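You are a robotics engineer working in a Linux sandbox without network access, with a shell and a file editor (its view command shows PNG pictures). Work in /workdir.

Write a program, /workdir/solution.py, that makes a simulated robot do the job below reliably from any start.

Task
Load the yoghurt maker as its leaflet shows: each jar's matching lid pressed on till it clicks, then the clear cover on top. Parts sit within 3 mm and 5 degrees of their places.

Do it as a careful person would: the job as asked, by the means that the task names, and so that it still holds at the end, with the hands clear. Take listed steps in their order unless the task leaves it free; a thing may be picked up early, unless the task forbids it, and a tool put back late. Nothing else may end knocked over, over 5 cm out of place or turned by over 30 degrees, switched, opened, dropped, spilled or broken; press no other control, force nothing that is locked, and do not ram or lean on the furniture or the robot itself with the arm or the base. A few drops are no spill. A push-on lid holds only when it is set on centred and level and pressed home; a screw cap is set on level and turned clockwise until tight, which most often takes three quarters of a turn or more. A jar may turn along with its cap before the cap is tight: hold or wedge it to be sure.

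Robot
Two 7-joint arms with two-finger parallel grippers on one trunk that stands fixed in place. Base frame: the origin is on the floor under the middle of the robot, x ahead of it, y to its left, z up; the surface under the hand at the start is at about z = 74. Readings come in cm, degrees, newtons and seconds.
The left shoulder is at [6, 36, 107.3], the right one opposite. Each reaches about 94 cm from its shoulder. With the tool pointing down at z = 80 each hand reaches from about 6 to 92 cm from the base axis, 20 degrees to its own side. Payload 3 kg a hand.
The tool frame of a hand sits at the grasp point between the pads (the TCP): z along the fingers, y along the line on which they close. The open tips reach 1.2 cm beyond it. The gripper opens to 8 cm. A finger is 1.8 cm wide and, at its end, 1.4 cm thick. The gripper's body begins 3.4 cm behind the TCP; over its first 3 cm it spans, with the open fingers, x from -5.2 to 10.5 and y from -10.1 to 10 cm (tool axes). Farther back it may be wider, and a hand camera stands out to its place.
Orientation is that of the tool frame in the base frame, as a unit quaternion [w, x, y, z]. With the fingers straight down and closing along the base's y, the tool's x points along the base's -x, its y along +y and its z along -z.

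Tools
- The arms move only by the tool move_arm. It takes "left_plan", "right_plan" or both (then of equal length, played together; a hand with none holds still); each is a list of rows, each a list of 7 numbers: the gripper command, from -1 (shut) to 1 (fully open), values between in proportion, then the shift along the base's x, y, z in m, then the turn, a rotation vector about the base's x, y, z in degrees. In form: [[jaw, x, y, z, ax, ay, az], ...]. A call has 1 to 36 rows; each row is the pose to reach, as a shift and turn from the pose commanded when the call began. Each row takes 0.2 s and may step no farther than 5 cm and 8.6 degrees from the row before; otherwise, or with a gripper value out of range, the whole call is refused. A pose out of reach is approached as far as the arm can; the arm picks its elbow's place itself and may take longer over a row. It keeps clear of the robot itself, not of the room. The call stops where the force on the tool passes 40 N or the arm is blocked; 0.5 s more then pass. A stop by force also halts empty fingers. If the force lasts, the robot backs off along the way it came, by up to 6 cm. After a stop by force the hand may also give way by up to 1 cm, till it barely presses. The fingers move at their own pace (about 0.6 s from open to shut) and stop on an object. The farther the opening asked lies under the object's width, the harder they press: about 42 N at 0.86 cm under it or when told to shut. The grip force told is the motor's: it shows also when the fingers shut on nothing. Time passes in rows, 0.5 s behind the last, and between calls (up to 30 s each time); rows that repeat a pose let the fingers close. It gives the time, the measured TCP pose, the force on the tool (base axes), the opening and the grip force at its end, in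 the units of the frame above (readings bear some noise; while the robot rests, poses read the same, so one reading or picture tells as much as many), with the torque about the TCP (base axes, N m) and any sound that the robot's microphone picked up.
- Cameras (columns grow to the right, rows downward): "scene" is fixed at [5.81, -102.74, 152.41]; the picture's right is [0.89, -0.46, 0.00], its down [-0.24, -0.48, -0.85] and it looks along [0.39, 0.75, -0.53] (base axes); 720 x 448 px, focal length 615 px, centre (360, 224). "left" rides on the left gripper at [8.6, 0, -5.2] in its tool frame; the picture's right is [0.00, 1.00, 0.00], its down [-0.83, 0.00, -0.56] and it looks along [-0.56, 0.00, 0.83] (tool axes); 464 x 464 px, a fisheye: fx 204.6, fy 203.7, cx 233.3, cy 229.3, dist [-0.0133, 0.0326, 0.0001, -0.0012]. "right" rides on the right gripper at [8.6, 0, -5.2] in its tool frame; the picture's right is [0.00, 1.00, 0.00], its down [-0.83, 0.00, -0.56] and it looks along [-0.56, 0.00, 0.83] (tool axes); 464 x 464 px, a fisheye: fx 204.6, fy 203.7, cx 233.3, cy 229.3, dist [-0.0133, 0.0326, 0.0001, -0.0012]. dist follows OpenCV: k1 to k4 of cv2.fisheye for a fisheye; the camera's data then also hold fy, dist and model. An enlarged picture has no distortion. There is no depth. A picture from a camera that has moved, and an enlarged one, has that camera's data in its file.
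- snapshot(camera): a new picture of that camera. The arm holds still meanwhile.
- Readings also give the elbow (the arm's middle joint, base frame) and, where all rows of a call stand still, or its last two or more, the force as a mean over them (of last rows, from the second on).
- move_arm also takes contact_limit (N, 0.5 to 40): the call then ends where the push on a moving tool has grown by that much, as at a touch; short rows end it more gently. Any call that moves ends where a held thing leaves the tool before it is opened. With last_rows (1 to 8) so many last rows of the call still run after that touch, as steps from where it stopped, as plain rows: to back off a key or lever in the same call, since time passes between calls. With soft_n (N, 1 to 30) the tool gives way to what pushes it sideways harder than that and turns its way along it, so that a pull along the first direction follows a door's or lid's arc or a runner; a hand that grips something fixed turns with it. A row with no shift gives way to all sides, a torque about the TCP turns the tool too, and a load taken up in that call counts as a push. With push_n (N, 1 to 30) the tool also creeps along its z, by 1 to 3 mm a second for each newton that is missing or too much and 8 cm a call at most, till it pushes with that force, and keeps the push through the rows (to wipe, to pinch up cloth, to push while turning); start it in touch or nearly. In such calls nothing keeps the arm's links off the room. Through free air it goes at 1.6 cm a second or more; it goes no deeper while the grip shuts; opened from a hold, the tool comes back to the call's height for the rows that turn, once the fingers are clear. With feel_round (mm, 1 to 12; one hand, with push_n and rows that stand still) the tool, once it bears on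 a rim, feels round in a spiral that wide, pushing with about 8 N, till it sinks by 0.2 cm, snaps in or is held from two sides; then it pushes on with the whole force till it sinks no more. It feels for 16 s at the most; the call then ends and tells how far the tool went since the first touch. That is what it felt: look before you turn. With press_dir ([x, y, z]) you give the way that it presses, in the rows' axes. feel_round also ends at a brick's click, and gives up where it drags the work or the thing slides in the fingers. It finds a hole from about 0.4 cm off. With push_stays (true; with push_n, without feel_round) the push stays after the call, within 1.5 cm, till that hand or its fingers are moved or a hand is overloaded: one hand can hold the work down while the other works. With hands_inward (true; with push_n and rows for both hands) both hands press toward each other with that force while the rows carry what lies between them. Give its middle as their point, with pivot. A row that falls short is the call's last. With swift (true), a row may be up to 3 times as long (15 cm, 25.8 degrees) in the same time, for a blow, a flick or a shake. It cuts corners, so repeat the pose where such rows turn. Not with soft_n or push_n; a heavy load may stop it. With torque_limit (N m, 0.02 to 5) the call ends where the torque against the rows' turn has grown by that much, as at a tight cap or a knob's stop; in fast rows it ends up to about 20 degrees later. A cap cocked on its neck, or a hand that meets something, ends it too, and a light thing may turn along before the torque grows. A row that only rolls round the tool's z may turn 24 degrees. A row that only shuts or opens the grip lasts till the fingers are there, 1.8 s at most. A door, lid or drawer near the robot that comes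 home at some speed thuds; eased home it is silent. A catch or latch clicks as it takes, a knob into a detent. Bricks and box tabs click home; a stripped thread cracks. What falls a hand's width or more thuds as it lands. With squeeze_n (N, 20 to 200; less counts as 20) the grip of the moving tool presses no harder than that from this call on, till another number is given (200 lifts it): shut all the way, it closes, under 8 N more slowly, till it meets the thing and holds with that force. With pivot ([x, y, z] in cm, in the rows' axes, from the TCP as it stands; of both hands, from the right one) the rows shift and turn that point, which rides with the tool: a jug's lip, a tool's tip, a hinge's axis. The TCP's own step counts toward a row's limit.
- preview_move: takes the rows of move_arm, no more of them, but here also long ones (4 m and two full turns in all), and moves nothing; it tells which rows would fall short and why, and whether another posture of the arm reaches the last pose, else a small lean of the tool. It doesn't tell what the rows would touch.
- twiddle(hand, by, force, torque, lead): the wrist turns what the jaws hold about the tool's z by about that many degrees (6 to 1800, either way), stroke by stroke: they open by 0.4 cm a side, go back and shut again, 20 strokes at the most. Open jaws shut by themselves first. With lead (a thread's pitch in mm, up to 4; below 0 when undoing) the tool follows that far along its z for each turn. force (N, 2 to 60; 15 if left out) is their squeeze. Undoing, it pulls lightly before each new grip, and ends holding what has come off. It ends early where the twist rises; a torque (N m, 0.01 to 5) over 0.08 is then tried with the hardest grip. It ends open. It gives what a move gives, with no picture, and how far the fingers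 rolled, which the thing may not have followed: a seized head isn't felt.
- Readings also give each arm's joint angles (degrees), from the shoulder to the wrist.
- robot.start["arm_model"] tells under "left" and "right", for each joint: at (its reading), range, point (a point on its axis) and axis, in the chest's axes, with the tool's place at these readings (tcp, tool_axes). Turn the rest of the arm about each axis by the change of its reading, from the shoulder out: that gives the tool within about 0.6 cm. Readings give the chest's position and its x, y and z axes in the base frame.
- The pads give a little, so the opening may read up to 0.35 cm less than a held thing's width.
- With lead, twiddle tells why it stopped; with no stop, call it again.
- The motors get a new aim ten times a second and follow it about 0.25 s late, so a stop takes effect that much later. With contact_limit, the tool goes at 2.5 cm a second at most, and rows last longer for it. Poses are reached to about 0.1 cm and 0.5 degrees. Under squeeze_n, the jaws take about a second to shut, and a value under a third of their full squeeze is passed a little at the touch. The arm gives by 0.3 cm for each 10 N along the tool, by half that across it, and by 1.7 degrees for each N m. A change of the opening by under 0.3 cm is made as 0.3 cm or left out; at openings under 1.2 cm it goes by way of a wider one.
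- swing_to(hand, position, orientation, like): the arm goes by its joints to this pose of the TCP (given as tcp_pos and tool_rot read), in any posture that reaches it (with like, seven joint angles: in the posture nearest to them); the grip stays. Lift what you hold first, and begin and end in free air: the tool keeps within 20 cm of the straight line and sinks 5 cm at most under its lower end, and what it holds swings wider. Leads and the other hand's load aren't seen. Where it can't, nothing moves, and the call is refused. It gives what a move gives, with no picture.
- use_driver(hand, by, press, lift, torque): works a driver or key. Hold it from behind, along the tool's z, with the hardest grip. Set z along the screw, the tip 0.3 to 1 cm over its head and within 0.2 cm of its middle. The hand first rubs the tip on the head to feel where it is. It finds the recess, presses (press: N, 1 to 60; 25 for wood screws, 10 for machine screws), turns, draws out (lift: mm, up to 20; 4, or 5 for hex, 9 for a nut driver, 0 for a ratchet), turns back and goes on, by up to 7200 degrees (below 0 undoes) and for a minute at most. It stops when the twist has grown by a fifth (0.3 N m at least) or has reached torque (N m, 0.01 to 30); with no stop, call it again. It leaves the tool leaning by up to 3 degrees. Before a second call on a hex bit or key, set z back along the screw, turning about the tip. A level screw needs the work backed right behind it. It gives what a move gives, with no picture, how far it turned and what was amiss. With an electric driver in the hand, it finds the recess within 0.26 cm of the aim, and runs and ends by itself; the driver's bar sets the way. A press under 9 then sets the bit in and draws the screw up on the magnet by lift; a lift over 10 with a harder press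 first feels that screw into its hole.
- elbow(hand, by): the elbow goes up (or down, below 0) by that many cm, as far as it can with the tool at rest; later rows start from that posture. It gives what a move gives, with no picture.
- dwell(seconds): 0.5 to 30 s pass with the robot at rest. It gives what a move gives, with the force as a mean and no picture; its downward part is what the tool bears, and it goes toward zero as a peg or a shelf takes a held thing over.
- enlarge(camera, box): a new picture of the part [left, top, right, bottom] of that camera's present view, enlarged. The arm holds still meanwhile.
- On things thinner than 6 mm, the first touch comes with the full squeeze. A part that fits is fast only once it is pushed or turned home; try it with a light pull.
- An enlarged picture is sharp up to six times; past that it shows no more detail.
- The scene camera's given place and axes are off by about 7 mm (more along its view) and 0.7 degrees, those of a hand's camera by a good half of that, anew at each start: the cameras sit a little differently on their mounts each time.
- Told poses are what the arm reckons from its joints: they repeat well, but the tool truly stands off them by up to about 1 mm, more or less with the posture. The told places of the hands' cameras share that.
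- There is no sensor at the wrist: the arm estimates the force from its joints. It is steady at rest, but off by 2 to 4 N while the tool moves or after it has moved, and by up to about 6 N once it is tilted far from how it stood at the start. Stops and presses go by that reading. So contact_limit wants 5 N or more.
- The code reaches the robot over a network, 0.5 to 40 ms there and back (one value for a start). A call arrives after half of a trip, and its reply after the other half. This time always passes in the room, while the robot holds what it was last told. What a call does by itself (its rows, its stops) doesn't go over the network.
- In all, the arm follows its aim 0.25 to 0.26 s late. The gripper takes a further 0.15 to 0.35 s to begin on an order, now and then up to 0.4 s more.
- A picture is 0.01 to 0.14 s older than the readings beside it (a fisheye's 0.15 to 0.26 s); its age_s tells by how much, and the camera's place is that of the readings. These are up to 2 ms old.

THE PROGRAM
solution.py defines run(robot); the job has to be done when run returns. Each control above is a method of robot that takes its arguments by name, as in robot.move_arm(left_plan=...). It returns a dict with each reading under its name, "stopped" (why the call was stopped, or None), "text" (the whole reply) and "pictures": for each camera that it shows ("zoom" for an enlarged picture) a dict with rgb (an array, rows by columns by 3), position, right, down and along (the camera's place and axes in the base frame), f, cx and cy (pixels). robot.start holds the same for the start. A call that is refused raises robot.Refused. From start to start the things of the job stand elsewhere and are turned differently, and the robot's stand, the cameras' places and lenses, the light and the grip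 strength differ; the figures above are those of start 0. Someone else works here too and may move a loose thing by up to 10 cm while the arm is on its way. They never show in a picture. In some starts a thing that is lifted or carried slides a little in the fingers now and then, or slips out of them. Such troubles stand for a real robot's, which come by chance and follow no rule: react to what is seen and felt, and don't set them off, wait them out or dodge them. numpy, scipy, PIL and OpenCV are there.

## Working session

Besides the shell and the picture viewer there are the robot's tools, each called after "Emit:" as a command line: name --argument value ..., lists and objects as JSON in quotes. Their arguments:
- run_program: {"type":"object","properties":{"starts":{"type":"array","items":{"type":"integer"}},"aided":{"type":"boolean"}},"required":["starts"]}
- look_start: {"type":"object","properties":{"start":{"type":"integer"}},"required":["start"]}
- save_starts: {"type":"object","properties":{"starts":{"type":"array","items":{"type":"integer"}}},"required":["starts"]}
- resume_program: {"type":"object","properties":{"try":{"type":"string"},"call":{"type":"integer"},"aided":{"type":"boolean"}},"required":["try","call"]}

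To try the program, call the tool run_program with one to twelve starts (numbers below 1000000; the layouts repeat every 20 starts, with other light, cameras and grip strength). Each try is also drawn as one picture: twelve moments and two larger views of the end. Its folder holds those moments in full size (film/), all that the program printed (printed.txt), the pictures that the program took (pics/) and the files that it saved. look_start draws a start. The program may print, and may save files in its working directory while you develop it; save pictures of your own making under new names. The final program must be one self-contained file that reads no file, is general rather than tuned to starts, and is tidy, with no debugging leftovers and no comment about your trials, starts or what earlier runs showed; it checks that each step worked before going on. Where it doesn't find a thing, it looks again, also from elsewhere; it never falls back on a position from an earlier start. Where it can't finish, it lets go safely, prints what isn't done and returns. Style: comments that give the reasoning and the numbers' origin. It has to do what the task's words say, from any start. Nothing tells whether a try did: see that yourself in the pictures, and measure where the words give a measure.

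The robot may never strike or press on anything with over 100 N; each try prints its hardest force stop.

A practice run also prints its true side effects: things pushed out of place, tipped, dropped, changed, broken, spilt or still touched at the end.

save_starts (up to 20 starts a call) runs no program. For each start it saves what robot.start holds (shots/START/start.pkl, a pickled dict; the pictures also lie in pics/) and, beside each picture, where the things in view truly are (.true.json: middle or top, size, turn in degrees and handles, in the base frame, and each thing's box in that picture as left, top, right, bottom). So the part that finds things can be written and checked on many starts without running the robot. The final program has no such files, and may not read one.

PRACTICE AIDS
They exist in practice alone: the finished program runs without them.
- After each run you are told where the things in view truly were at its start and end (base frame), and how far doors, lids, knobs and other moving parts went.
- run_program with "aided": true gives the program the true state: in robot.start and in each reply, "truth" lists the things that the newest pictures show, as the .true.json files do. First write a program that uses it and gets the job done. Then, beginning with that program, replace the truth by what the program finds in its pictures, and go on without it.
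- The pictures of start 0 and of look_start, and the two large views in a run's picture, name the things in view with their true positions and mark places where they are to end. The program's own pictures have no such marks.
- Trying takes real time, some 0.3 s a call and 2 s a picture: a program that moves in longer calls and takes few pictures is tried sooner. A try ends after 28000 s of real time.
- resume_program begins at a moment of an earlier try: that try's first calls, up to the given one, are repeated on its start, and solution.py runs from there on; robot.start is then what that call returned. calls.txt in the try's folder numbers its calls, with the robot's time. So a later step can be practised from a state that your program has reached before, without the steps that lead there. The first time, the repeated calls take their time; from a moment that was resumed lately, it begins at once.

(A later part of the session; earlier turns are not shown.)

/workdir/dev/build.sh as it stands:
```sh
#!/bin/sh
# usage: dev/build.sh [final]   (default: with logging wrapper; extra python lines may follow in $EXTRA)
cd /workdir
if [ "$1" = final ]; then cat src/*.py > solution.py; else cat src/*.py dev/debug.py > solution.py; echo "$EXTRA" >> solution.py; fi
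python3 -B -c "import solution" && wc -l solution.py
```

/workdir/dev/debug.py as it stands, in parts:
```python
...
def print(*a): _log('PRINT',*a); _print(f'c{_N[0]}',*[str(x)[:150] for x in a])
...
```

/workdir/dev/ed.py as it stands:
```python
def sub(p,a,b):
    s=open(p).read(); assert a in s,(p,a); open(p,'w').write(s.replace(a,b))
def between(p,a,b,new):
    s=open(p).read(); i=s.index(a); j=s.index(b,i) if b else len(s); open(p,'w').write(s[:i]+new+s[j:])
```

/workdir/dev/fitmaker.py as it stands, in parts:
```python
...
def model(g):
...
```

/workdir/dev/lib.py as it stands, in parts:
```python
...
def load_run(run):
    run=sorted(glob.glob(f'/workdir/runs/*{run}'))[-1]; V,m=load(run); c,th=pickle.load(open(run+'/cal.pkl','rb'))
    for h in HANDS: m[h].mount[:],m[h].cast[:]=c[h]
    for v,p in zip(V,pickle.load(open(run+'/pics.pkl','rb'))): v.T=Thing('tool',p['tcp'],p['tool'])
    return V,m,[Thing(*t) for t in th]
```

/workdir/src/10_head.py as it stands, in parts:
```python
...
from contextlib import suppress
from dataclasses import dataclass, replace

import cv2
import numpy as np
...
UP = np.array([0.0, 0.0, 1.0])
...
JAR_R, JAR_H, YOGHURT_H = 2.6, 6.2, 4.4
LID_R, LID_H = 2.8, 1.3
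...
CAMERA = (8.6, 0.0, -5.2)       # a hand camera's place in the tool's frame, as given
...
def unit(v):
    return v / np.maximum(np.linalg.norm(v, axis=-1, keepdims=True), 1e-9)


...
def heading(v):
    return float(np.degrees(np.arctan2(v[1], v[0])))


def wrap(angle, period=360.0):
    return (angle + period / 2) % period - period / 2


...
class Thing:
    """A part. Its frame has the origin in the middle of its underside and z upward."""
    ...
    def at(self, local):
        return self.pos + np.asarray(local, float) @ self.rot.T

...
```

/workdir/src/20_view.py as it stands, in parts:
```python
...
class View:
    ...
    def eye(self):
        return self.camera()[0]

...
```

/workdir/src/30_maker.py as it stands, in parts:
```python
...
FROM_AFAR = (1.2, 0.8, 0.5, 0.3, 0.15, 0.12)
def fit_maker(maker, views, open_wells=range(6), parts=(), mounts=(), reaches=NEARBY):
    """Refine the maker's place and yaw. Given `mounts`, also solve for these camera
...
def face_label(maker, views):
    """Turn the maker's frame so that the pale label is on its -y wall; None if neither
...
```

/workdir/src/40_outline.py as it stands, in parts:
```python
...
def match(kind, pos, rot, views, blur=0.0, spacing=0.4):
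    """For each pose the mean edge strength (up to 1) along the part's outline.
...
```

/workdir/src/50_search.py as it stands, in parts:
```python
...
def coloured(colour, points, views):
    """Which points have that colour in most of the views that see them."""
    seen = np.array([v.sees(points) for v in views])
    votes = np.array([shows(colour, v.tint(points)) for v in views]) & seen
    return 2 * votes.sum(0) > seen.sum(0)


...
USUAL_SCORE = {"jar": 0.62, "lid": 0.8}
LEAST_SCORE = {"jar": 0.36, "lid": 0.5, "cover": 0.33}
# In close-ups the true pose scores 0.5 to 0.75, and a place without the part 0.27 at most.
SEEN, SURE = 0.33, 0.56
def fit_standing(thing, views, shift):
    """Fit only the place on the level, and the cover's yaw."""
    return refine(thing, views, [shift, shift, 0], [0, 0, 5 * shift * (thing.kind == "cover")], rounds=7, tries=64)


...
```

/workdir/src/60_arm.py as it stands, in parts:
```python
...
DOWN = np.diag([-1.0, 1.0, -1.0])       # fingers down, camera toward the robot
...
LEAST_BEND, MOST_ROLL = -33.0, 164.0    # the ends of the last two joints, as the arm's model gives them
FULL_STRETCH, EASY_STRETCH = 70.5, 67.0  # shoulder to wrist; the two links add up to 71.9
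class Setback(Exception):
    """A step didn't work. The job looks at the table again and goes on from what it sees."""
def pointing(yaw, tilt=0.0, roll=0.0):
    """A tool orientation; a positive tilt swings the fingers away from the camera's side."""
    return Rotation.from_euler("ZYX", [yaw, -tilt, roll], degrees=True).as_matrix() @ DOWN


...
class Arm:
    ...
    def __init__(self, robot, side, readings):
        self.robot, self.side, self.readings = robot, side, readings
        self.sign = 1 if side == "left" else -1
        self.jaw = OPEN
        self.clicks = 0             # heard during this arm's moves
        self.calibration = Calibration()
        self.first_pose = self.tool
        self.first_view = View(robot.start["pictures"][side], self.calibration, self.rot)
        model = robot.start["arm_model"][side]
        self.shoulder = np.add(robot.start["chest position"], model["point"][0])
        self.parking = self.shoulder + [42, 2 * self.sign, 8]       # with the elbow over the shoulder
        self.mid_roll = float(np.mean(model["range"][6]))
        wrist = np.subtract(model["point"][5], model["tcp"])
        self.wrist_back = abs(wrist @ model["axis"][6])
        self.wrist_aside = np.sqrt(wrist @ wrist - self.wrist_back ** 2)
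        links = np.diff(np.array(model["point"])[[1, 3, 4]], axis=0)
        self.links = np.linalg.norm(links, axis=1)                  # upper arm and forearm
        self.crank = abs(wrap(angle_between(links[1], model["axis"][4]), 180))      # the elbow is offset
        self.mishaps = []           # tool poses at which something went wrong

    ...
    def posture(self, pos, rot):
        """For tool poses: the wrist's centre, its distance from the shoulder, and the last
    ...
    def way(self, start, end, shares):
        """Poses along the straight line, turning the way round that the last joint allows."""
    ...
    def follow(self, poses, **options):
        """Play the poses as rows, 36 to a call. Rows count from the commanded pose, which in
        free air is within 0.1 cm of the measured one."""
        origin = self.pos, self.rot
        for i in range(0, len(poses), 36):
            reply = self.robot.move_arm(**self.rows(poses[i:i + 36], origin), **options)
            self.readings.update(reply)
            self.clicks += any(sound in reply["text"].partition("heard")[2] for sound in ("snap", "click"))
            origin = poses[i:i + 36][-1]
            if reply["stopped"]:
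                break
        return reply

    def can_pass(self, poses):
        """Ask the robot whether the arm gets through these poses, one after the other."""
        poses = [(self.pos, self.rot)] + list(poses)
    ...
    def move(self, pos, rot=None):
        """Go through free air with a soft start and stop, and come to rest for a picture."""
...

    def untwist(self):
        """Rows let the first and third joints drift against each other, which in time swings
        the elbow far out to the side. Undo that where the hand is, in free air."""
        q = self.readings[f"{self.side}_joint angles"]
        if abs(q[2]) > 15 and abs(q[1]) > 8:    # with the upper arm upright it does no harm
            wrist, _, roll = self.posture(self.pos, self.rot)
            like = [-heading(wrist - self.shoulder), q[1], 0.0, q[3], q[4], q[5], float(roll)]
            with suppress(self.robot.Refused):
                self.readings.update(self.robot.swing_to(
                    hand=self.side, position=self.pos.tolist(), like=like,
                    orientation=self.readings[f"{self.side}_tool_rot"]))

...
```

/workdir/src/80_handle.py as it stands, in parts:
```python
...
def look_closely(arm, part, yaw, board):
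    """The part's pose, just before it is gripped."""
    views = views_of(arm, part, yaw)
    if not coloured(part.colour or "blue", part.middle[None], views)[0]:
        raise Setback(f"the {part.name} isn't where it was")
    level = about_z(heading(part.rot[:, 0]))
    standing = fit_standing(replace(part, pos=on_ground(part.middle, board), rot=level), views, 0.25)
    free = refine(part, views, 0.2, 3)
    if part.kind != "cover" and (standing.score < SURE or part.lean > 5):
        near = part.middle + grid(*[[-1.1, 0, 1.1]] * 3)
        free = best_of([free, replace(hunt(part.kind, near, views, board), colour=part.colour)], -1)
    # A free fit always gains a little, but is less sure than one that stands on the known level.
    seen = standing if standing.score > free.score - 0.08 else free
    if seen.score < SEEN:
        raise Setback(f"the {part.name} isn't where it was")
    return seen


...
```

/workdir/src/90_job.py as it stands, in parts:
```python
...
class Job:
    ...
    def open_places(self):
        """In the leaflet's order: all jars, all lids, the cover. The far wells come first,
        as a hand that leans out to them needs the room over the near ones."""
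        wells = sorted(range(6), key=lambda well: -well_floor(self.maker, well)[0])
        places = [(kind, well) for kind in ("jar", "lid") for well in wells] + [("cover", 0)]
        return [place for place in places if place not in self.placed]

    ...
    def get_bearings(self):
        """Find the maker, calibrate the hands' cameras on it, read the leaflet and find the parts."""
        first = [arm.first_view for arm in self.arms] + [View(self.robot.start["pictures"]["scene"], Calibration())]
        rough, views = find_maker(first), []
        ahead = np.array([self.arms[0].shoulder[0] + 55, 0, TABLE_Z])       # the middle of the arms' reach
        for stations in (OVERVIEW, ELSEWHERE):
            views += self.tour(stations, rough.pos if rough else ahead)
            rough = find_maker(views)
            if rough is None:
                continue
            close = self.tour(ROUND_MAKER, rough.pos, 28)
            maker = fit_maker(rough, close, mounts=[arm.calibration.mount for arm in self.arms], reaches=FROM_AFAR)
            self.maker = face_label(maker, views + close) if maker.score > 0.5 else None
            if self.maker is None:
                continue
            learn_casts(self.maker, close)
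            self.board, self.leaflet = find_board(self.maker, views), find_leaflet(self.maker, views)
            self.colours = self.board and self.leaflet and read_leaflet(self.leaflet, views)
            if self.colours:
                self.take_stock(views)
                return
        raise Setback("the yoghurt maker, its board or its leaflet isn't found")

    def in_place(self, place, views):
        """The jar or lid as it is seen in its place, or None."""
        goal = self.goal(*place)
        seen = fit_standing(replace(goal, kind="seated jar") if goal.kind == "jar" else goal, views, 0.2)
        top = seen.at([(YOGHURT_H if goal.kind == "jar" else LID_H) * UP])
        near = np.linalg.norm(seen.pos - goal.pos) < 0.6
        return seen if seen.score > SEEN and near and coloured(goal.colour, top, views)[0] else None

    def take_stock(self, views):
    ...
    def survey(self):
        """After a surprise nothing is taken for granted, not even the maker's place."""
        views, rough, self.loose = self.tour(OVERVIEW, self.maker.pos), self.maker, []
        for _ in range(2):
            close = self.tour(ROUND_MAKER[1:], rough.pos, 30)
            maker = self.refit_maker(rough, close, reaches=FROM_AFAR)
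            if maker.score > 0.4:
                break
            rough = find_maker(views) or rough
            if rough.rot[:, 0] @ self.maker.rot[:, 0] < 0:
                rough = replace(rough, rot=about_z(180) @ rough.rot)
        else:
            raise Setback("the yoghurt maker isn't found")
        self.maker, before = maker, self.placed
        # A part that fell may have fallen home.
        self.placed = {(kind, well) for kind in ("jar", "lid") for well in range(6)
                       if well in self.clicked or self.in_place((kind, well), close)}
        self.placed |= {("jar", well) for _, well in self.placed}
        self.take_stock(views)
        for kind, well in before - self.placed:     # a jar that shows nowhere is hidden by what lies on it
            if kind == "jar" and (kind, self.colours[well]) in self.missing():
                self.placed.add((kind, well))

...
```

```bash
cd /workdir && cat > /tmp/e1.py <<'EOF'
import sys; sys.path.insert(0,'dev')
from ed import *
p='src/60_arm.py'
sub(p,'''self.mid_roll = float(np.mean(model["range"][6]))''','''self.mid_roll = self.sign * float(np.mean(model["range"][6]))   # the arms mirror each other''')
sub(p,'''        if reply["stopped"]:
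            raise Setback(reply["stopped"])

    def settle''','''        if reply["stopped"]:
            raise Setback(reply["stopped"])
        if np.linalg.norm(self.pos - end[0]) > 1.5:
            raise Setback(f"the {self.side} hand can't get where it should")

    def settle''')
between(p,'    def untwist(self):',None,'''    def swing(self, pos, rot):
        """Go by the joints into the posture that has the elbow straight up."""
        q, (wrist, _, roll) = self.readings[f"{self.side}_joint angles"], self.posture(pos, rot)
        like = [-self.sign * heading(wrist - self.shoulder), q[1], 0.0, q[3], 0.0, q[5], self.sign * float(roll)]
        self.readings.update(self.robot.swing_to(
            hand=self.side, position=pos.tolist(), like=like,
            orientation=np.roll(Rotation.from_matrix(rot).as_quat(), 1).tolist()))

    def untwist(self):
        """Rows let the first and third joints drift against each other, which in time swings
        the elbow far out to the side. Undo that where the hand is, in free air."""
        q = self.readings[f"{self.side}_joint angles"]
        if abs(q[2]) > 15 and abs(q[1]) > 8:    # with the upper arm upright it does no harm
            with suppress(self.robot.Refused):
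                self.swing(self.pos, self.rot)

    def aim_camera(self, eye, yaw, tilt):
        """Bring the camera to `eye`, or as near as the arm gets with ease."""
        middle = heading(eye - self.shoulder) + self.mid_roll
        rot = pointing(middle + np.clip(wrap(yaw - middle), 35 - MOST_ROLL, MOST_ROLL - 35), tilt)
        pos = eye - rot @ CAMERA
        for _ in range(4):
            stretch = self.posture(pos, rot)[1]
            pos = pos + unit((self.shoulder - pos) * [1, 1, 0]) * (stretch - np.clip(stretch, 30, EASY_STRETCH))
        self.untwist()
        if self.can_pass([(pos, rot)]):
            self.move(pos, rot)

    def park(self):
        """Out of the other arm's way."""
        if np.linalg.norm(self.pos - self.parking) < 2:
            return
        if self.can_pass([(self.parking, DOWN)]):
            self.move(self.parking, DOWN)
            self.untwist()
        else:
            self.swing(self.parking, DOWN)
''')
p='src/90_job.py'
sub(p,'''            maker = fit_maker(rough, close, mounts=[arm.calibration.mount for arm in self.arms], reaches=FROM_AFAR)
            self.maker = face_label(maker, views + close) if maker.score > 0.5 else None''','''            mounts = [arm.calibration.mount for arm in self.arms]
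            maker = fit_maker(rough, views + close, mounts=mounts, reaches=FROM_AFAR)
            self.maker = face_label(maker, views + close) if maker.score > 0.4 else None''')
sub('src/50_search.py','''LEAST_SCORE = {"jar": 0.36,''','''LEAST_SCORE = {"jar": 0.3,''')
sub('src/80_handle.py','''    if not coloured(part.colour or "blue", part.middle[None], views)[0]:''','''    if not any(coloured(part.colour or "blue", part.middle[None], [view])[0] for view in views):''')
EOF
python3 /tmp/e1.py; cat > dev/t26.py <<'EOF'
# lid model on lidless jars; seated-jar model on empty wells and lidded jars
from lib import *
import re
for run in ('015_start2','015_start4','015_start11'):
    V,m,(mk,b,lf)=load_run(run)
    L=open(f'runs/{run}/log.txt').read().split('\n')
    out=[]
    for l in L:
        g=re.match(r'c\d+ p(\d+) t\d+ aim <(\w+) (\w+) \[([^\]]*)\]',l)
        if g:
            v=V[int(g[1])-1]; pos=np.array(g[4].split(),float)
            k='lid' if g[3]=='lid' else 'seated jar'
            r=fit_standing(Thing(k,pos,np.eye(3)),[v],0.2); out.append(f'{g[2][0]}{g[3][0]} {r.score:.2f}/{np.linalg.norm(r.pos-pos):.1f}')
    print(run,' '.join(out))
EOF
timeout 300 python3 dev/t26.py; timeout 500 python3 dev/t11.py "range(20)"
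```

```text
015_start2 gj 0.22/0.9 pj 0.19/0.8 wj 0.17/0.7 gj 0.22/0.8 pj 0.19/0.7 wj 0.07/0.3 gl 0.26/0.6 pl 0.20/0.5 wl 0.21/0.6 gl 0.25/0.5 pl 0.22/0.7 wl 0.19/0.5
015_start4 gj 0.22/1.0 pj 0.12/0.5 wj 0.19/0.7 gj 0.18/0.7 pj 0.19/0.8 wj 0.15/0.7 gl 0.20/0.7 pl 0.22/0.5 wl 0.18/0.5 gl 0.24/0.6 pl 0.22/0.5 wl 0.17/0.4
015_start11 wj 0.12/0.6 pj 0.19/1.1 gj 0.16/0.6 wj 0.19/0.8 pj 0.10/0.6 gj 0.19/0.8 wl 0.17/0.6 pl 0.14/0.4 gl 0.22/0.2 wl 0.17/0.5 pl 0.22/0.4 gl 0.18/0.2
20.697174999999998 8.799400378399374 (array([ 55.36,  23.35, 129.65]), np.float64(55.65287558366168), np.float64(14.347820058688228)) (array([ 42.59, -26.29, 131.78]), np.float64(45.10396143054512), np.float64(-14.884765182661042))
0 1s cC:r 8/-0>8/-0 c0
1 1s cC:r 29/10>29/10 c0
2 1s cC:r 22/-0>22/-0 c0
3 1s wJ:l 10/9>0/-10 c22 STOP90 | cC:r -25/-0>67/-0 c0
4 1s cC:r 28/25>28/25 c2
5 1s cC:r 14/-0>14/-0 c0
6 1s cC:r 34/25>34/25 c2
7 2s wJ:l -1/29>45/30 c24 STOP90 | cC:r 15/-0>15/-0 c0
8 1s cC:l -30/25>-27/25 c2
9 1s cC:r 16/-0>16/-0 c0
10 1s cC:r 20/-0>20/-0 c0
11 1s gJ:l -10/25>-60/25 c9 | cC:r 17/5>17/5 c0
12 2s wJ:l -6/24>45/25 c21 STOP90 | cC:r 18/-0>18/-0 c0
13 1s cC:r 32/-0>32/-0 c0
14 1s cC:r 24/-0>24/-0 c0
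15 1s cC:r -34/10>51/10 c0
16 1s cC:r 30/-0>30/-0 c0
17 1s cC:l -28/20>-28/20 c1
18 2s gJ:l 2/-1>0/-0 c19 STOP90 | cC:l -33/-0>-40/-0 c0
19 1s cC:r 27/-0>27/-0 c0
```

```bash
cd /workdir && cat > /tmp/e2.py <<'EOF'
import sys; sys.path.insert(0,'dev')
from ed import *
p='src/90_job.py'
sub(p,'''        top = seen.at([(YOGHURT_H if goal.kind == "jar" else LID_H) * UP])
        near = np.linalg.norm(seen.pos - goal.pos) < 0.6
        return seen if seen.score > SEEN and near and coloured(goal.colour, top, views)[0] else None
''','''        return seen if seen.score > SEEN and np.linalg.norm(seen.pos - goal.pos) < 0.6 else None

    def right_colour(self, place, views):
        goal = self.goal(*place)
        return coloured(goal.colour, goal.at([(YOGHURT_H if goal.kind == "jar" else LID_H) * UP]), views)[0]
''')
sub(p,'''        self.placed = {(kind, well) for kind in ("jar", "lid") for well in range(6)
                       if well in self.clicked or self.in_place((kind, well), close)}
''','''        self.placed = {place for place in product(("jar", "lid"), range(6)) if place[1] in self.clicked
                       or self.in_place(place, close) and (place in before or self.right_colour(place, close))}
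''')
sub(p,'''        places = [(kind, well) for kind in ("jar", "lid") for well in wells] + [("cover", 0)]''','''        places = [*product(("jar", "lid"), wells), ("cover", 0)]''')
sub('src/10_head.py','from dataclasses import dataclass, replace\n','from dataclasses import dataclass, replace\nfrom itertools import product\n')
EOF
python3 /tmp/e2.py; EXTRA="PATIENCE=7" dev/build.sh; df -h /workdir | tail -1; du -sh runs
```

```text
1616 solution.py
/dev/vda        252G  2.1G   80G   3% /
646M	runs
```

Emit:
run_program --starts '[3,7,12,18,10,16,17,19,15,6,8,0]' --aided true

```text
start 3: the program ran to its end; ended at 716 s after 529 calls; force stops 0; side effects: none; picture: runs/016_start3/film.png
truly, at the start (base frame, cm): yoghurt maker middle [70.7, -0.1, 77.5], turned 7.0 degrees; white yoghurt jar middle [64.3, 34.1, 78.3], turned 16.0 degrees; white yoghurt jar middle [82.2, 18.4, 77.4], turned 90.0 degrees; pink yoghurt jar middle [54.9, 33.6, 78.3], turned -6.0 degrees; pink yoghurt jar middle [66.4, 15.6, 78.3], turned 164.0 degrees; green yoghurt jar middle [72.3, 30.4, 78.3], turned -85.0 degrees; green yoghurt jar middle [49.0, 3.7, 78.3], turned 38.0 degrees; clear cover middle [71.0, -23.5, 79.1], turned -85.0 degrees; white jar lid middle [53.6, -13.2, 75.8], turned -85.0 degrees; white jar lid middle [45.2, 11.9, 75.8], turned -159.0 degrees; pink jar lid middle [50.2, -23.1, 75.8], turned -145.0 degrees; pink jar lid middle [45.5, 26.1, 75.8], turned 65.0 degrees; green jar lid middle [49.3, -37.0, 75.5], turned -137.0 degrees; green jar lid middle [50.0, -4.4, 75.8], turned -94.0 degrees; long wooden board middle [61.9, 2.0, 74.6], turned -85.0 degrees
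truly, at the end (base frame, cm): yoghurt maker middle [70.7, -0.1, 77.5], turned 7.0 degrees; white yoghurt jar middle [63.7, -4.7, 80.5], turned 15.0 degrees; white yoghurt jar middle [62.9, 2.8, 80.5], turned 2.0 degrees; pink yoghurt jar middle [70.4, 3.6, 80.5], turned -46.0 degrees; pink yoghurt jar middle [71.2, -3.8, 80.5], turned 173.0 degrees; green yoghurt jar middle [77.7, 4.6, 80.5], turned -125.0 degrees; green yoghurt jar middle [78.6, -2.8, 80.5], turned 18.0 degrees; clear cover middle [70.7, -0.1, 83.1], turned 7.0 degrees; white jar lid middle [62.9, 2.8, 83.2], turned -66.0 degrees; white jar lid middle [63.7, -4.7, 83.2], turned -168.0 degrees; pink jar lid middle [71.2, -3.8, 83.2], turned -124.0 degrees; pink jar lid middle [70.4, 3.6, 83.2], turned 45.0 degrees; green jar lid middle [77.7, 4.6, 83.2], turned 4.0 degrees; green jar lid middle [78.6, -2.8, 83.2], turned -45.0 degrees
c404 Looking again: the place for the green lid isn't where it was
c529 Done: six jars, six clicked lids and the cover.

start 7: the program ran to its end; ended at 602 s after 449 calls; force stops 0; side effects: none; picture: runs/016_start7/film.png
truly, at the start (base frame, cm): yoghurt maker middle [72.0, -4.1, 77.5], turned -95.0 degrees; white yoghurt jar middle [71.4, 32.9, 78.3], turned 103.0 degrees; white yoghurt jar middle [89.6, 14.5, 76.5], turned 90.0 degrees; pink yoghurt jar middle [62.5, 28.3, 78.3], turned 101.0 degrees; pink yoghurt jar middle [65.3, 15.4, 78.3], turned 71.0 degrees; green yoghurt jar middle [72.9, 23.0, 78.3], turned -39.0 degrees; green yoghurt jar middle [51.7, 20.6, 78.3], turned 117.0 degrees; clear cover middle [69.9, -30.2, 79.1], turned -95.0 degrees; white jar lid middle [48.6, -19.2, 75.8], turned 121.0 degrees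; white jar lid middle [53.8, 8.7, 75.8], turned -177.0 degrees; pink jar lid middle [56.5, -8.1, 75.8], turned 92.0 degrees; pink jar lid middle [57.4, 0.8, 75.8], turned 81.0 degrees; green jar lid middle [45.9, -33.4, 75.8], turned 34.0 degrees; green jar lid middle [48.7, -7.6, 75.8], turned 85.0 degrees; long wooden board middle [65.0, -3.5, 74.6], turned -95.0 degrees
truly, at the end (base frame, cm): yoghurt maker middle [72.1, -4.0, 77.5], turned -95.0 degrees; white yoghurt jar middle [76.4, 3.1, 80.5], turned 103.0 degrees; white yoghurt jar middle [69.0, 3.8, 80.5], turned 85.0 degrees; pink yoghurt jar middle [68.3, -3.7, 80.5], turned 100.0 degrees; pink yoghurt jar middle [75.8, -4.3, 80.5], turned 61.0 degrees; green yoghurt jar middle [67.7, -11.2, 80.5], turned -89.0 degrees; green yoghurt jar middle [75.2, -11.8, 80.5], turned 117.0 degrees; clear cover middle [72.1, -4.0, 83.1], turned -94.0 degrees; white jar lid middle [69.0, 3.8, 83.2], turned 131.0 degrees; white jar lid middle [76.4, 3.1, 83.2], turned 173.0 degrees; pink jar lid middle [75.8, -4.3, 83.2], turned 119.0 degrees; pink jar lid middle [68.3, -3.7, 83.2], turned 61.0 degrees; green jar lid middle [67.7, -11.2, 83.2], turned 64.0 degrees; green jar lid middle [75.2, -11.8, 83.2], turned 86.0 degrees
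c449 Done: six jars, six clicked lids and the cover.

start 12: the program ran to its end; ended at 687 s after 511 calls; force stops 0; side effects: none; picture: runs/016_start12/film.png
truly, at the start (base frame, cm): yoghurt maker middle [67.7, -2.4, 77.5], turned -102.0 degrees; white yoghurt jar middle [71.3, 33.6, 78.3], turned 40.0 degrees; white yoghurt jar middle [86.7, 12.3, 76.5], turned 85.0 degrees; pink yoghurt jar middle [52.0, 30.1, 78.3], turned -20.0 degrees; pink yoghurt jar middle [52.7, 22.5, 78.3], turned 66.0 degrees; green yoghurt jar middle [81.8, 23.0, 78.3], turned -41.0 degrees; green yoghurt jar middle [69.0, 19.3, 78.3], turned 80.0 degrees; clear cover middle [62.2, -28.0, 79.1], turned -102.0 degrees; white jar lid middle [48.6, -13.1, 75.8], turned -102.0 degrees; white jar lid middle [47.9, 13.9, 75.8], turned 43.0 degrees; pink jar lid middle [44.1, -23.5, 75.8], turned 106.0 degrees; pink jar lid middle [47.6, 5.4, 75.8], turned 170.0 degrees; green jar lid middle [38.3, -35.5, 75.6], turned -179.0 degrees; green jar lid middle [52.6, -4.9, 75.8], turned 71.0 degrees; long wooden board middle [60.9, -0.9, 74.6], turned -102.0 degrees; red napkin middle [80.4, -37.3, 76.5], its own corners [[86.9, -29.3, 74.2], [78.8, -34.0, 74.1], [76.7, -48.1, 74.1], [86.5, -34.5, 74.1]], 17% lying open
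truly, at the end (base frame, cm): yoghurt maker middle [67.8, -2.4, 77.5], turned -102.0 degrees; white yoghurt jar middle [73.1, 4.2, 80.5], turned -48.0 degrees; white yoghurt jar middle [65.7, 5.7, 80.5], turned -58.0 degrees; pink yoghurt jar middle [64.1, -1.5, 80.5], turned -30.0 degrees; pink yoghurt jar middle [71.4, -3.1, 80.5], turned 56.0 degrees; green yoghurt jar middle [69.8, -10.5, 80.5], turned -101.0 degrees; green yoghurt jar middle [62.5, -8.9, 80.5], turned -7.0 degrees; clear cover middle [67.9, -2.3, 83.1], turned -102.0 degrees; white jar lid middle [65.7, 5.7, 83.2], turned -82.0 degrees; white jar lid middle [73.1, 4.2, 83.2], turned 24.0 degrees; pink jar lid middle [64.1, -1.5, 83.2], turned 110.0 degrees; pink jar lid middle [71.4, -3.1, 83.2], turned 160.0 degrees; green jar lid middle [62.5, -8.9, 83.2], turned 159.0 degrees; green jar lid middle [69.8, -10.5, 83.2], turned 108.0 degrees; crank knob middle [64.3, -51.8, 75.7], turned -102.0 degrees
c76 Looking again: stopped in row 6 (left hand): the held thing left the tool; the commanded pose is now the measured one
c511 Done: six jars, six clicked lids and the cover.

start 18: the program ran to its end; ended at 697 s after 528 calls; force stops 0; side effects: none; picture: runs/016_start18/film.png
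truly, at the start (base frame, cm): yoghurt maker middle [53.5, 12.4, 77.5], turned -90.0 degrees; white yoghurt jar middle [51.9, 46.1, 78.3], turned -8.0 degrees; white yoghurt jar middle [58.8, 30.1, 78.3], turned -83.0 degrees; pink yoghurt jar middle [36.7, 37.6, 78.3], turned 63.0 degrees; pink yoghurt jar middle [47.4, 30.7, 78.3], turned -145.0 degrees; green yoghurt jar middle [67.9, 35.1, 76.6], turned -88.0 degrees; green yoghurt jar middle [35.2, 28.6, 78.3], turned -171.0 degrees; clear cover middle [58.9, -15.1, 79.1], turned -83.0 degrees; white jar lid middle [34.6, -5.1, 75.8], turned 15.0 degrees; white jar lid middle [33.9, 20.1, 75.8], turned 128.0 degrees; pink jar lid middle [37.2, -15.0, 75.8], turned 142.0 degrees; pink jar lid middle [38.9, 11.3, 75.8], turned -83.0 degrees; green jar lid middle [38.5, -24.2, 75.8], turned 141.0 degrees; green jar lid middle [40.0, 2.8, 75.8], turned -83.0 degrees; long wooden board middle [48.6, 10.0, 74.6], turned -83.0 degrees; green tea glass middle [78.1, 48.0, 78.3], turned -83.0 degrees
truly, at the end (base frame, cm): yoghurt maker middle [53.5, 12.4, 77.5], turned -90.0 degrees; white yoghurt jar middle [49.8, 19.9, 80.5], turned -97.0 degrees; white yoghurt jar middle [57.3, 19.8, 80.5], turned -102.0 degrees; pink yoghurt jar middle [49.7, 12.4, 80.5], turned -77.0 degrees; pink yoghurt jar middle [57.2, 12.4, 80.5], turned 175.0 degrees; green yoghurt jar middle [49.8, 4.9, 80.5], turned -23.0 degrees; green yoghurt jar middle [57.2, 4.9, 80.5], turned 169.0 degrees; clear cover middle [53.5, 12.3, 83.1], turned -90.0 degrees; white jar lid middle [57.3, 19.8, 83.2], turned 35.0 degrees; white jar lid middle [49.8, 19.9, 83.2], turned 128.0 degrees; pink jar lid middle [57.2, 12.4, 83.2], turned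 162.0 degrees; pink jar lid middle [49.7, 12.4, 83.2], turned -117.0 degrees; green jar lid middle [49.8, 4.9, 83.2], turned 160.0 degrees; green jar lid middle [57.2, 4.9, 83.2], turned -63.0 degrees; crank knob middle [68.7, -36.8, 75.7], turned -83.0 degrees
c78 Looking again: stopped in row 5 (left hand): the held thing left the tool; the commanded pose is now the measured one
c528 Done: six jars, six clicked lids and the cover.

start 10: the program ran to its end; ended at 580 s after 429 calls; force stops 0; side effects: none; picture: runs/016_start10/film.png
truly, at the start (base frame, cm): yoghurt maker middle [68.2, -0.1, 77.5], turned -90.0 degrees; white yoghurt jar middle [75.3, 34.5, 78.3], turned -90.0 degrees; white yoghurt jar middle [57.2, 26.1, 78.3], turned 69.0 degrees; pink yoghurt jar middle [67.0, 35.6, 78.3], turned 20.0 degrees; pink yoghurt jar middle [45.8, 13.8, 78.3], turned 164.0 degrees; green yoghurt jar middle [74.0, 27.4, 78.3], turned -90.0 degrees; green yoghurt jar middle [74.6, 19.8, 78.3], turned 123.0 degrees; clear cover middle [68.0, -26.3, 79.1], turned -90.0 degrees; white jar lid middle [51.6, -14.5, 75.8], turned -90.0 degrees; white jar lid middle [49.1, 5.5, 75.8], turned 87.0 degrees; pink jar lid middle [51.5, -23.0, 75.8], turned -90.0 degrees; pink jar lid middle [47.3, 23.4, 75.8], turned -81.0 degrees; green jar lid middle [53.5, -39.1, 75.7], turned -158.0 degrees; green jar lid middle [54.0, -4.9, 75.8], turned 22.0 degrees; long wooden board middle [61.2, -0.1, 74.6], turned -90.0 degrees
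truly, at the end (base frame, cm): yoghurt maker middle [68.3, -0.1, 77.5], turned -90.0 degrees; white yoghurt jar middle [64.6, 7.4, 80.5], turned -160.0 degrees; white yoghurt jar middle [72.1, 7.4, 80.5], turned 58.0 degrees; pink yoghurt jar middle [64.6, -0.1, 80.5], turned -19.0 degrees; pink yoghurt jar middle [72.0, -0.1, 80.5], turned 164.0 degrees; green yoghurt jar middle [64.5, -7.5, 80.5], turned -120.0 degrees; green yoghurt jar middle [71.9, -7.6, 80.5], turned 22.0 degrees; clear cover middle [68.3, -0.1, 83.1], turned -91.0 degrees; white jar lid middle [64.6, 7.4, 83.2], turned -81.0 degrees; white jar lid middle [72.1, 7.4, 83.2], turned 86.0 degrees; pink jar lid middle [72.0, -0.1, 83.2], turned -70.0 degrees; pink jar lid middle [64.6, -0.1, 83.2], turned -99.0 degrees; green jar lid middle [64.5, -7.5, 83.2], turned -26.0 degrees; green jar lid middle [71.9, -7.6, 83.2], turned 52.0 degrees
c429 Done: six jars, six clicked lids and the cover.

start 16: the program ran to its end; ended at 571 s after 432 calls; force stops 0; side effects: none; picture: runs/016_start16/film.png
truly, at the start (base frame, cm): yoghurt maker middle [51.1, 5.4, 77.5], turned -90.0 degrees; white yoghurt jar middle [37.5, 35.6, 78.3], turned 46.0 degrees; white yoghurt jar middle [56.8, 24.1, 78.3], turned -90.0 degrees; pink yoghurt jar middle [51.3, 42.1, 78.3], turned 143.0 degrees; pink yoghurt jar middle [48.0, 24.1, 78.3], turned -90.0 degrees; green yoghurt jar middle [56.8, 32.9, 78.3], turned -90.0 degrees; green yoghurt jar middle [37.0, 22.6, 78.3], turned -146.0 degrees; clear cover middle [51.1, -20.8, 79.1], turned -90.0 degrees; white jar lid middle [30.5, -9.0, 75.8], turned 44.0 degrees; white jar lid middle [27.5, 19.5, 75.8], turned 103.0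 degrees; pink jar lid middle [34.6, -17.6, 75.8], turned -90.0 degrees; pink jar lid middle [27.4, 0.4, 75.8], turned -1.0 degrees; green jar lid middle [28.7, -33.5, 75.5], turned 79.0 degrees; green jar lid middle [34.6, -0.6, 75.8], turned -90.0 degrees; long wooden board middle [44.1, 5.4, 74.6], turned -90.0 degrees; yoghurt maker leaflet middle [79.4, 7.2, 87.3], turned -100.0 degrees
truly, at the end (base frame, cm): yoghurt maker middle [51.2, 5.4, 77.5], turned -90.0 degrees; white yoghurt jar middle [47.5, 12.8, 80.5], turned 16.0 degrees; white yoghurt jar middle [55.0, 12.8, 80.5], turned -81.0 degrees; pink yoghurt jar middle [47.5, 5.3, 80.5], turned 94.0 degrees; pink yoghurt jar middle [54.9, 5.3, 80.5], turned -130.0 degrees; green yoghurt jar middle [55.0, -2.1, 80.5], turned -130.0 degrees; green yoghurt jar middle [47.5, -2.2, 80.5], turned -175.0 degrees; clear cover middle [51.2, 5.4, 83.1], turned -90.0 degrees; white jar lid middle [47.5, 12.8, 83.2], turned 64.0 degrees; white jar lid middle [55.0, 12.8, 83.2], turned 73.0 degrees; pink jar lid middle [47.5, 5.3, 83.2], turned -100.0 degrees; pink jar lid middle [54.9, 5.3, 83.2], turned 20.0 degrees; green jar lid middle [47.5, -2.2, 83.2], turned 151.0 degrees; green jar lid middle [55.0, -2.1, 83.2], turned -80.0 degrees; crank knob middle [58.0, -43.6, 75.7], turned -90.0 degrees; mill drawer middle [58.2, -53.1, 75.7], turned -90.0 degrees
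c432 Done: six jars, six clicked lids and the cover.

start 17: the program ran to its end; ended at 655 s after 499 calls; force stops 0; side effects: none; picture: runs/016_start17/film.png
truly, at the start (base frame, cm): yoghurt maker middle [70.6, 19.2, 77.5], turned -78.0 degrees; white yoghurt jar middle [55.8, 46.3, 78.3], turned 95.0 degrees; white yoghurt jar middle [72.3, 38.7, 78.3], turned -78.0 degrees; pink yoghurt jar middle [67.4, 56.0, 78.3], turned 62.0 degrees; pink yoghurt jar middle [64.5, 38.6, 78.3], turned 147.0 degrees; green yoghurt jar middle [70.5, 47.3, 78.3], turned -78.0 degrees; green yoghurt jar middle [44.9, 39.7, 78.3], turned 26.0 degrees; clear cover middle [75.9, -6.4, 79.1], turned -78.0 degrees; white jar lid middle [59.5, 1.6, 75.8], turned -74.0 degrees; white jar lid middle [49.4, 25.7, 75.8], turned -88.0 degrees; pink jar lid middle [55.0, -8.3, 75.8], turned -95.0 degrees; pink jar lid middle [55.8, 18.8, 75.8], turned -147.0 degrees; green jar lid middle [65.7, -21.7, 75.7], turned 161.0 degrees; green jar lid middle [55.7, 10.0, 75.8], turned -78.0 degrees
truly, at the end (base frame, cm): yoghurt maker middle [70.6, 19.2, 77.5], turned -78.0 degrees; white yoghurt jar middle [72.7, 27.3, 80.5], turned 45.0 degrees; white yoghurt jar middle [65.4, 25.8, 80.5], turned -148.0 degrees; pink yoghurt jar middle [74.3, 20.0, 80.5], turned 2.0 degrees; pink yoghurt jar middle [66.9, 18.5, 80.5], turned 117.0 degrees; green yoghurt jar middle [75.8, 12.6, 80.5], turned -158.0 degrees; green yoghurt jar middle [68.4, 11.1, 80.5], turned 68.0 degrees; clear cover middle [70.7, 19.2, 83.1], turned -78.0 degrees; white jar lid middle [65.4, 25.8, 83.2], turned -96.0 degrees; white jar lid middle [72.7, 27.3, 83.2], turned -105.0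 degrees; pink jar lid middle [74.3, 20.0, 83.2], turned -87.0 degrees; pink jar lid middle [66.9, 18.5, 83.2], turned -177.0 degrees; green jar lid middle [68.4, 11.1, 83.2], turned -73.0 degrees; green jar lid middle [75.8, 12.6, 83.2], turned -95.0 degrees
c149 Looking again: the green jar isn't where it was
c499 Done: six jars, six clicked lids and the cover.

start 19: the program ran to its end; ended at 620 s after 491 calls; force stops 0; side effects: none; picture: runs/016_start19/film.png
truly, at the start (base frame, cm): yoghurt maker middle [60.8, 8.7, 77.5], turned -103.0 degrees; white yoghurt jar middle [62.0, 41.3, 78.3], turned 29.0 degrees; white yoghurt jar middle [49.9, 23.7, 78.3], turned -72.0 degrees; pink yoghurt jar middle [75.8, 41.2, 78.3], turned -137.0 degrees; pink yoghurt jar middle [60.0, 28.6, 78.3], turned -117.0 degrees; green yoghurt jar middle [72.5, 34.2, 78.3], turned -103.0 degrees; green yoghurt jar middle [42.0, 29.7, 78.3], turned 89.0 degrees; clear cover middle [54.8, -16.8, 79.1], turned -103.0 degrees; white jar lid middle [41.4, -1.6, 75.8], turned -103.0 degrees; white jar lid middle [45.9, 37.2, 75.8], turned 0.0 degrees; pink jar lid middle [37.2, -9.6, 75.8], turned -55.0 degrees; pink jar lid middle [45.3, 14.9, 75.8], turned -103.0 degrees; green jar lid middle [35.3, -26.0, 75.5], turned 128.0 degrees; green jar lid middle [43.4, 6.6, 75.8], turned -103.0 degrees; long wooden board middle [54.0, 10.3, 74.6], turned -103.0 degrees; yoghurt maker leaflet middle [90.5, 4.5, 87.3], turned -103.0 degrees
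truly, at the end (base frame, cm): yoghurt maker middle [60.9, 8.7, 77.5], turned -103.0 degrees; white yoghurt jar middle [55.6, 2.2, 80.5], turned -31.0 degrees; white yoghurt jar middle [62.9, 0.5, 80.5], turned -122.0 degrees; pink yoghurt jar middle [58.9, 16.9, 80.5], turned -157.0 degrees; pink yoghurt jar middle [66.2, 15.2, 80.5], turned -157.0 degrees; green yoghurt jar middle [64.5, 7.8, 80.5], turned 167.0 degrees; green yoghurt jar middle [57.2, 9.6, 80.5], turned 50.0 degrees; clear cover middle [60.8, 8.7, 83.1], turned -103.0 degrees; white jar lid middle [62.9, 0.5, 83.2], turned -113.0 degrees; white jar lid middle [55.6, 2.2, 83.2], turned -50.0 degrees; pink jar lid middle [58.9, 16.9, 83.2], turned -55.0 degrees; pink jar lid middle [66.2, 15.2, 83.2], turned -124.0 degrees; green jar lid middle [57.2, 9.6, 83.2], turned -170.0 degrees; green jar lid middle [64.5, 7.8, 83.2], turned -113.0 degrees; crank knob middle [55.7, -40.4, 75.7], turned -104.0 degrees; mill drawer middle [53.7, -49.7, 75.7], turned -104.0 degrees
c401 Looking again: the cover isn't where it was
c491 Done: six jars, six clicked lids and the cover.

start 15: the program ran to its end; ended at 593 s after 429 calls; force stops 0; side effects: none; picture: runs/016_start15/film.png
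truly, at the start (base frame, cm): yoghurt maker middle [74.1, 1.8, 77.5], turned -9.0 degrees; white yoghurt jar middle [71.7, 28.6, 78.3], turned 153.0 degrees; white yoghurt jar middle [79.8, 14.7, 78.3], turned -94.0 degrees; pink yoghurt jar middle [62.7, 28.7, 78.3], turned -172.0 degrees; pink yoghurt jar middle [71.1, 15.3, 78.3], turned -94.0 degrees; green yoghurt jar middle [83.1, 23.2, 78.3], turned 141.0 degrees; green yoghurt jar middle [54.8, 21.3, 78.3], turned 149.0 degrees; clear cover middle [71.0, -29.7, 79.1], turned -94.0 degrees; white jar lid middle [64.5, -12.9, 75.8], turned -174.0 degrees; white jar lid middle [54.1, 10.9, 75.8], turned -37.0 degrees; pink jar lid middle [51.3, -24.9, 75.8], turned -154.0 degrees; pink jar lid middle [50.8, 1.9, 75.8], turned -80.0 degrees; green jar lid middle [54.5, -39.1, 75.8], turned 68.0 degrees; green jar lid middle [56.0, -8.3, 75.8], turned -94.0 degrees; long wooden board middle [65.9, -3.0, 74.6], turned -94.0 degrees; red napkin middle [90.3, -36.4, 76.5], its own corners [[95.6, -27.5, 74.2], [88.2, -33.3, 74.1], [88.1, -47.6, 74.1], [95.9, -32.8, 74.1]], 17% lying open
truly, at the end (base frame, cm): yoghurt maker middle [74.1, 1.8, 77.5], turned -9.0 degrees; white yoghurt jar middle [67.4, 6.7, 80.5], turned 133.0 degrees; white yoghurt jar middle [66.1, -0.6, 80.5], turned 5.0 degrees; pink yoghurt jar middle [74.7, 5.6, 80.5], turned 178.0 degrees; pink yoghurt jar middle [73.5, -1.9, 80.5], turned -4.0 degrees; green yoghurt jar middle [82.1, 4.4, 80.5], turned -180.0 degrees; green yoghurt jar middle [80.9, -3.0, 80.5], turned 153.0 degrees; clear cover middle [74.1, 1.8, 83.1], turned -10.0 degrees; white jar lid middle [66.1, -0.6, 83.2], turned 135.0 degrees; white jar lid middle [67.4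, 6.7, 83.2], turned -48.0 degrees; pink jar lid middle [73.5, -1.9, 83.2], turned -134.0 degrees; pink jar lid middle [74.7, 5.6, 83.2], turned -80.0 degrees; green jar lid middle [80.9, -3.0, 83.2], turned 48.0 degrees; green jar lid middle [82.1, 4.4, 83.2], turned -134.0 degrees
c429 Done: six jars, six clicked lids and the cover.

start 6: the program ran to its end; ended at 649 s after 510 calls; force stops 0; side effects: none; picture: runs/016_start6/film.png
truly, at the start (base frame, cm): yoghurt maker middle [76.4, 11.0, 77.5], turned -76.0 degrees; white yoghurt jar middle [64.1, 43.7, 78.3], turned -27.0 degrees; white yoghurt jar middle [60.1, 11.3, 78.3], turned -69.0 degrees; pink yoghurt jar middle [58.3, 34.8, 78.3], turned -76.0 degrees; pink yoghurt jar middle [66.7, 33.3, 78.3], turned 97.0 degrees; green yoghurt jar middle [75.4, 39.0, 78.3], turned -76.0 degrees; green yoghurt jar middle [60.4, 26.3, 78.3], turned -76.0 degrees; clear cover middle [82.7, -14.5, 79.1], turned -76.0 degrees; white jar lid middle [57.0, -9.3, 75.8], turned 22.0 degrees; white jar lid middle [52.9, 21.6, 75.8], turned -157.0 degrees; pink jar lid middle [69.0, -10.0, 75.8], turned -165.0 degrees; pink jar lid middle [50.3, 29.7, 75.8], turned -113.0 degrees; green jar lid middle [67.2, -27.6, 75.8], turned -166.0 degrees; green jar lid middle [57.7, 3.4, 75.8], turned -162.0 degrees; long wooden board middle [69.6, 9.3, 74.6], turned -76.0 degrees
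truly, at the end (base frame, cm): yoghurt maker middle [76.4, 11.0, 77.5], turned -77.0 degrees; white yoghurt jar middle [71.1, 17.4, 80.5], turned -68.0 degrees; white yoghurt jar middle [78.4, 19.2, 80.5], turned -89.0 degrees; pink yoghurt jar middle [80.0, 11.9, 80.5], turned -106.0 degrees; pink yoghurt jar middle [72.9, 10.1, 80.5], turned 88.0 degrees; green yoghurt jar middle [81.8, 4.5, 80.5], turned -26.0 degrees; green yoghurt jar middle [74.4, 2.9, 80.5], turned -17.0 degrees; clear cover middle [76.4, 10.9, 83.1], turned -77.0 degrees; white jar lid middle [78.4, 19.2, 83.2], turned 42.0 degrees; white jar lid middle [71.1, 17.4, 83.2], turned -167.0 degrees; pink jar lid middle [72.9, 10.1, 83.2], turned 155.0 degrees; pink jar lid middle [80.0, 11.9, 83.2], turned -133.0 degrees; green jar lid middle [74.4, 2.9, 83.2], turned -127.0 degrees; green jar lid middle [81.8, 4.5, 83.2], turned 179.0 degrees
c71 Looking again: the green jar isn't where it was
c510 Done: six jars, six clicked lids and the cover.

start 8: the program ran to its end; ended at 633 s after 495 calls; force stops 0; side effects: none; picture: runs/016_start8/film.png
truly, at the start (base frame, cm): yoghurt maker middle [76.0, 18.2, 77.5], turned -77.0 degrees; white yoghurt jar middle [55.0, 48.6, 78.3], turned 92.0 degrees; white yoghurt jar middle [74.2, 36.1, 78.3], turned -80.0 degrees; pink yoghurt jar middle [63.7, 51.3, 78.3], turned 79.0 degrees; pink yoghurt jar middle [67.4, 35.7, 78.3], turned -84.0 degrees; green yoghurt jar middle [76.0, 45.8, 78.3], turned -16.0 degrees; green yoghurt jar middle [58.2, 40.0, 78.3], turned -129.0 degrees; clear cover middle [76.4, -9.1, 79.1], turned -80.0 degrees; white jar lid middle [61.9, 8.8, 75.8], turned 11.0 degrees; white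 jar lid middle [50.0, 24.8, 75.8], turned -127.0 degrees; pink jar lid middle [64.5, -11.2, 75.8], turned 3.0 degrees; pink jar lid middle [60.0, 20.7, 75.8], turned 107.0 degrees; green jar lid middle [55.0, -22.2, 75.8], turned -68.0 degrees; green jar lid middle [50.2, 13.9, 75.8], turned -68.0 degrees; long wooden board middle [65.0, 15.6, 74.6], turned -80.0 degrees
truly, at the end (base frame, cm): yoghurt maker middle [76.1, 18.2, 77.5], turned -77.0 degrees; white yoghurt jar middle [78.0, 26.3, 80.5], turned 43.0 degrees; white yoghurt jar middle [70.6, 24.5, 80.5], turned -90.0 degrees; pink yoghurt jar middle [72.4, 17.3, 80.5], turned 39.0 degrees; pink yoghurt jar middle [79.7, 19.1, 80.5], turned -124.0 degrees; green yoghurt jar middle [74.1, 9.9, 80.5], turned -45.0 degrees; green yoghurt jar middle [81.4, 11.8, 80.5], turned 171.0 degrees; clear cover middle [76.2, 18.2, 83.1], turned -77.0 degrees; white jar lid middle [70.6, 24.5, 83.2], turned -9.0 degrees; white jar lid middle [78.0, 26.3, 83.2], turned -137.0 degrees; pink jar lid middle [72.4, 17.3, 83.2], turned -36.0 degrees; pink jar lid middle [79.7, 19.1, 83.2], turned 87.0 degrees; green jar lid middle [74.1, 9.9, 83.2], turned -38.0 degrees; green jar lid middle [81.4, 11.8, 83.2], turned -57.0 degrees
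c405 Looking again: stopped in row 4 (left hand): the held thing left the tool; the commanded pose is now the measured one
c495 Done: six jars, six clicked lids and the cover.

start 0: the program ran to its end; ended at 573 s after 427 calls; force stops 0; side effects: none; picture: runs/016_start0/film.png
truly, at the start (base frame, cm): yoghurt maker middle [68.9, -8.8, 77.5], turned -102.0 degrees; white yoghurt jar middle [65.0, 30.0, 78.3], turned -30.0 degrees; white yoghurt jar middle [81.2, 9.2, 78.3], turned -75.0 degrees; pink yoghurt jar middle [66.0, 19.4, 78.3], turned -102.0 degrees; pink yoghurt jar middle [65.3, 10.5, 78.3], turned -16.0 degrees; green yoghurt jar middle [80.1, 16.9, 78.3], turned -102.0 degrees; green yoghurt jar middle [52.1, 21.5, 78.3], turned -103.0 degrees; clear cover middle [63.4, -34.4, 79.1], turned -102.0 degrees; white jar lid middle [52.7, -13.4, 75.8], turned -19.0 degrees; white jar lid middle [52.3, 10.0, 75.8], turned -102.0 degrees; pink jar lid middle [45.1, -26.7, 75.8], turned 137.0 degrees; pink jar lid middle [53.3, -2.9, 75.8], turned -102.0 degrees; green jar lid middle [40.3, -37.9, 75.8], turned 29.0 degrees; green jar lid middle [46.9, 1.2, 75.8], turned -6.0 degrees; long wooden board middle [62.0, -7.3, 74.6], turned -102.0 degrees
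truly, at the end (base frame, cm): yoghurt maker middle [69.0, -8.7, 77.5], turned -102.0 degrees; white yoghurt jar middle [74.2, -2.1, 80.5], turned -39.0 degrees; white yoghurt jar middle [66.9, -0.6, 80.5], turned -55.0 degrees; pink yoghurt jar middle [65.3, -7.8, 80.5], turned -133.0 degrees; pink yoghurt jar middle [72.6, -9.5, 80.5], turned -17.0 degrees; green yoghurt jar middle [63.7, -15.2, 80.5], turned -162.0 degrees; green yoghurt jar middle [71.1, -16.9, 80.5], turned -113.0 degrees; clear cover middle [68.9, -8.7, 83.1], turned -102.0 degrees; white jar lid middle [66.9, -0.6, 83.2], turned 11.0 degrees; white jar lid middle [74.2, -2.1, 83.2], turned -113.0 degrees; pink jar lid middle [72.6, -9.5, 83.2], turned 157.0 degrees; pink jar lid middle [65.3, -7.8, 83.2], turned -123.0 degrees; green jar lid middle [63.7, -15.2, 83.2], turned 49.0 degrees; green jar lid middle [71.1, -16.9, 83.2], turned 4.0 degrees
c427 Done: six jars, six clicked lids and the cover.
```

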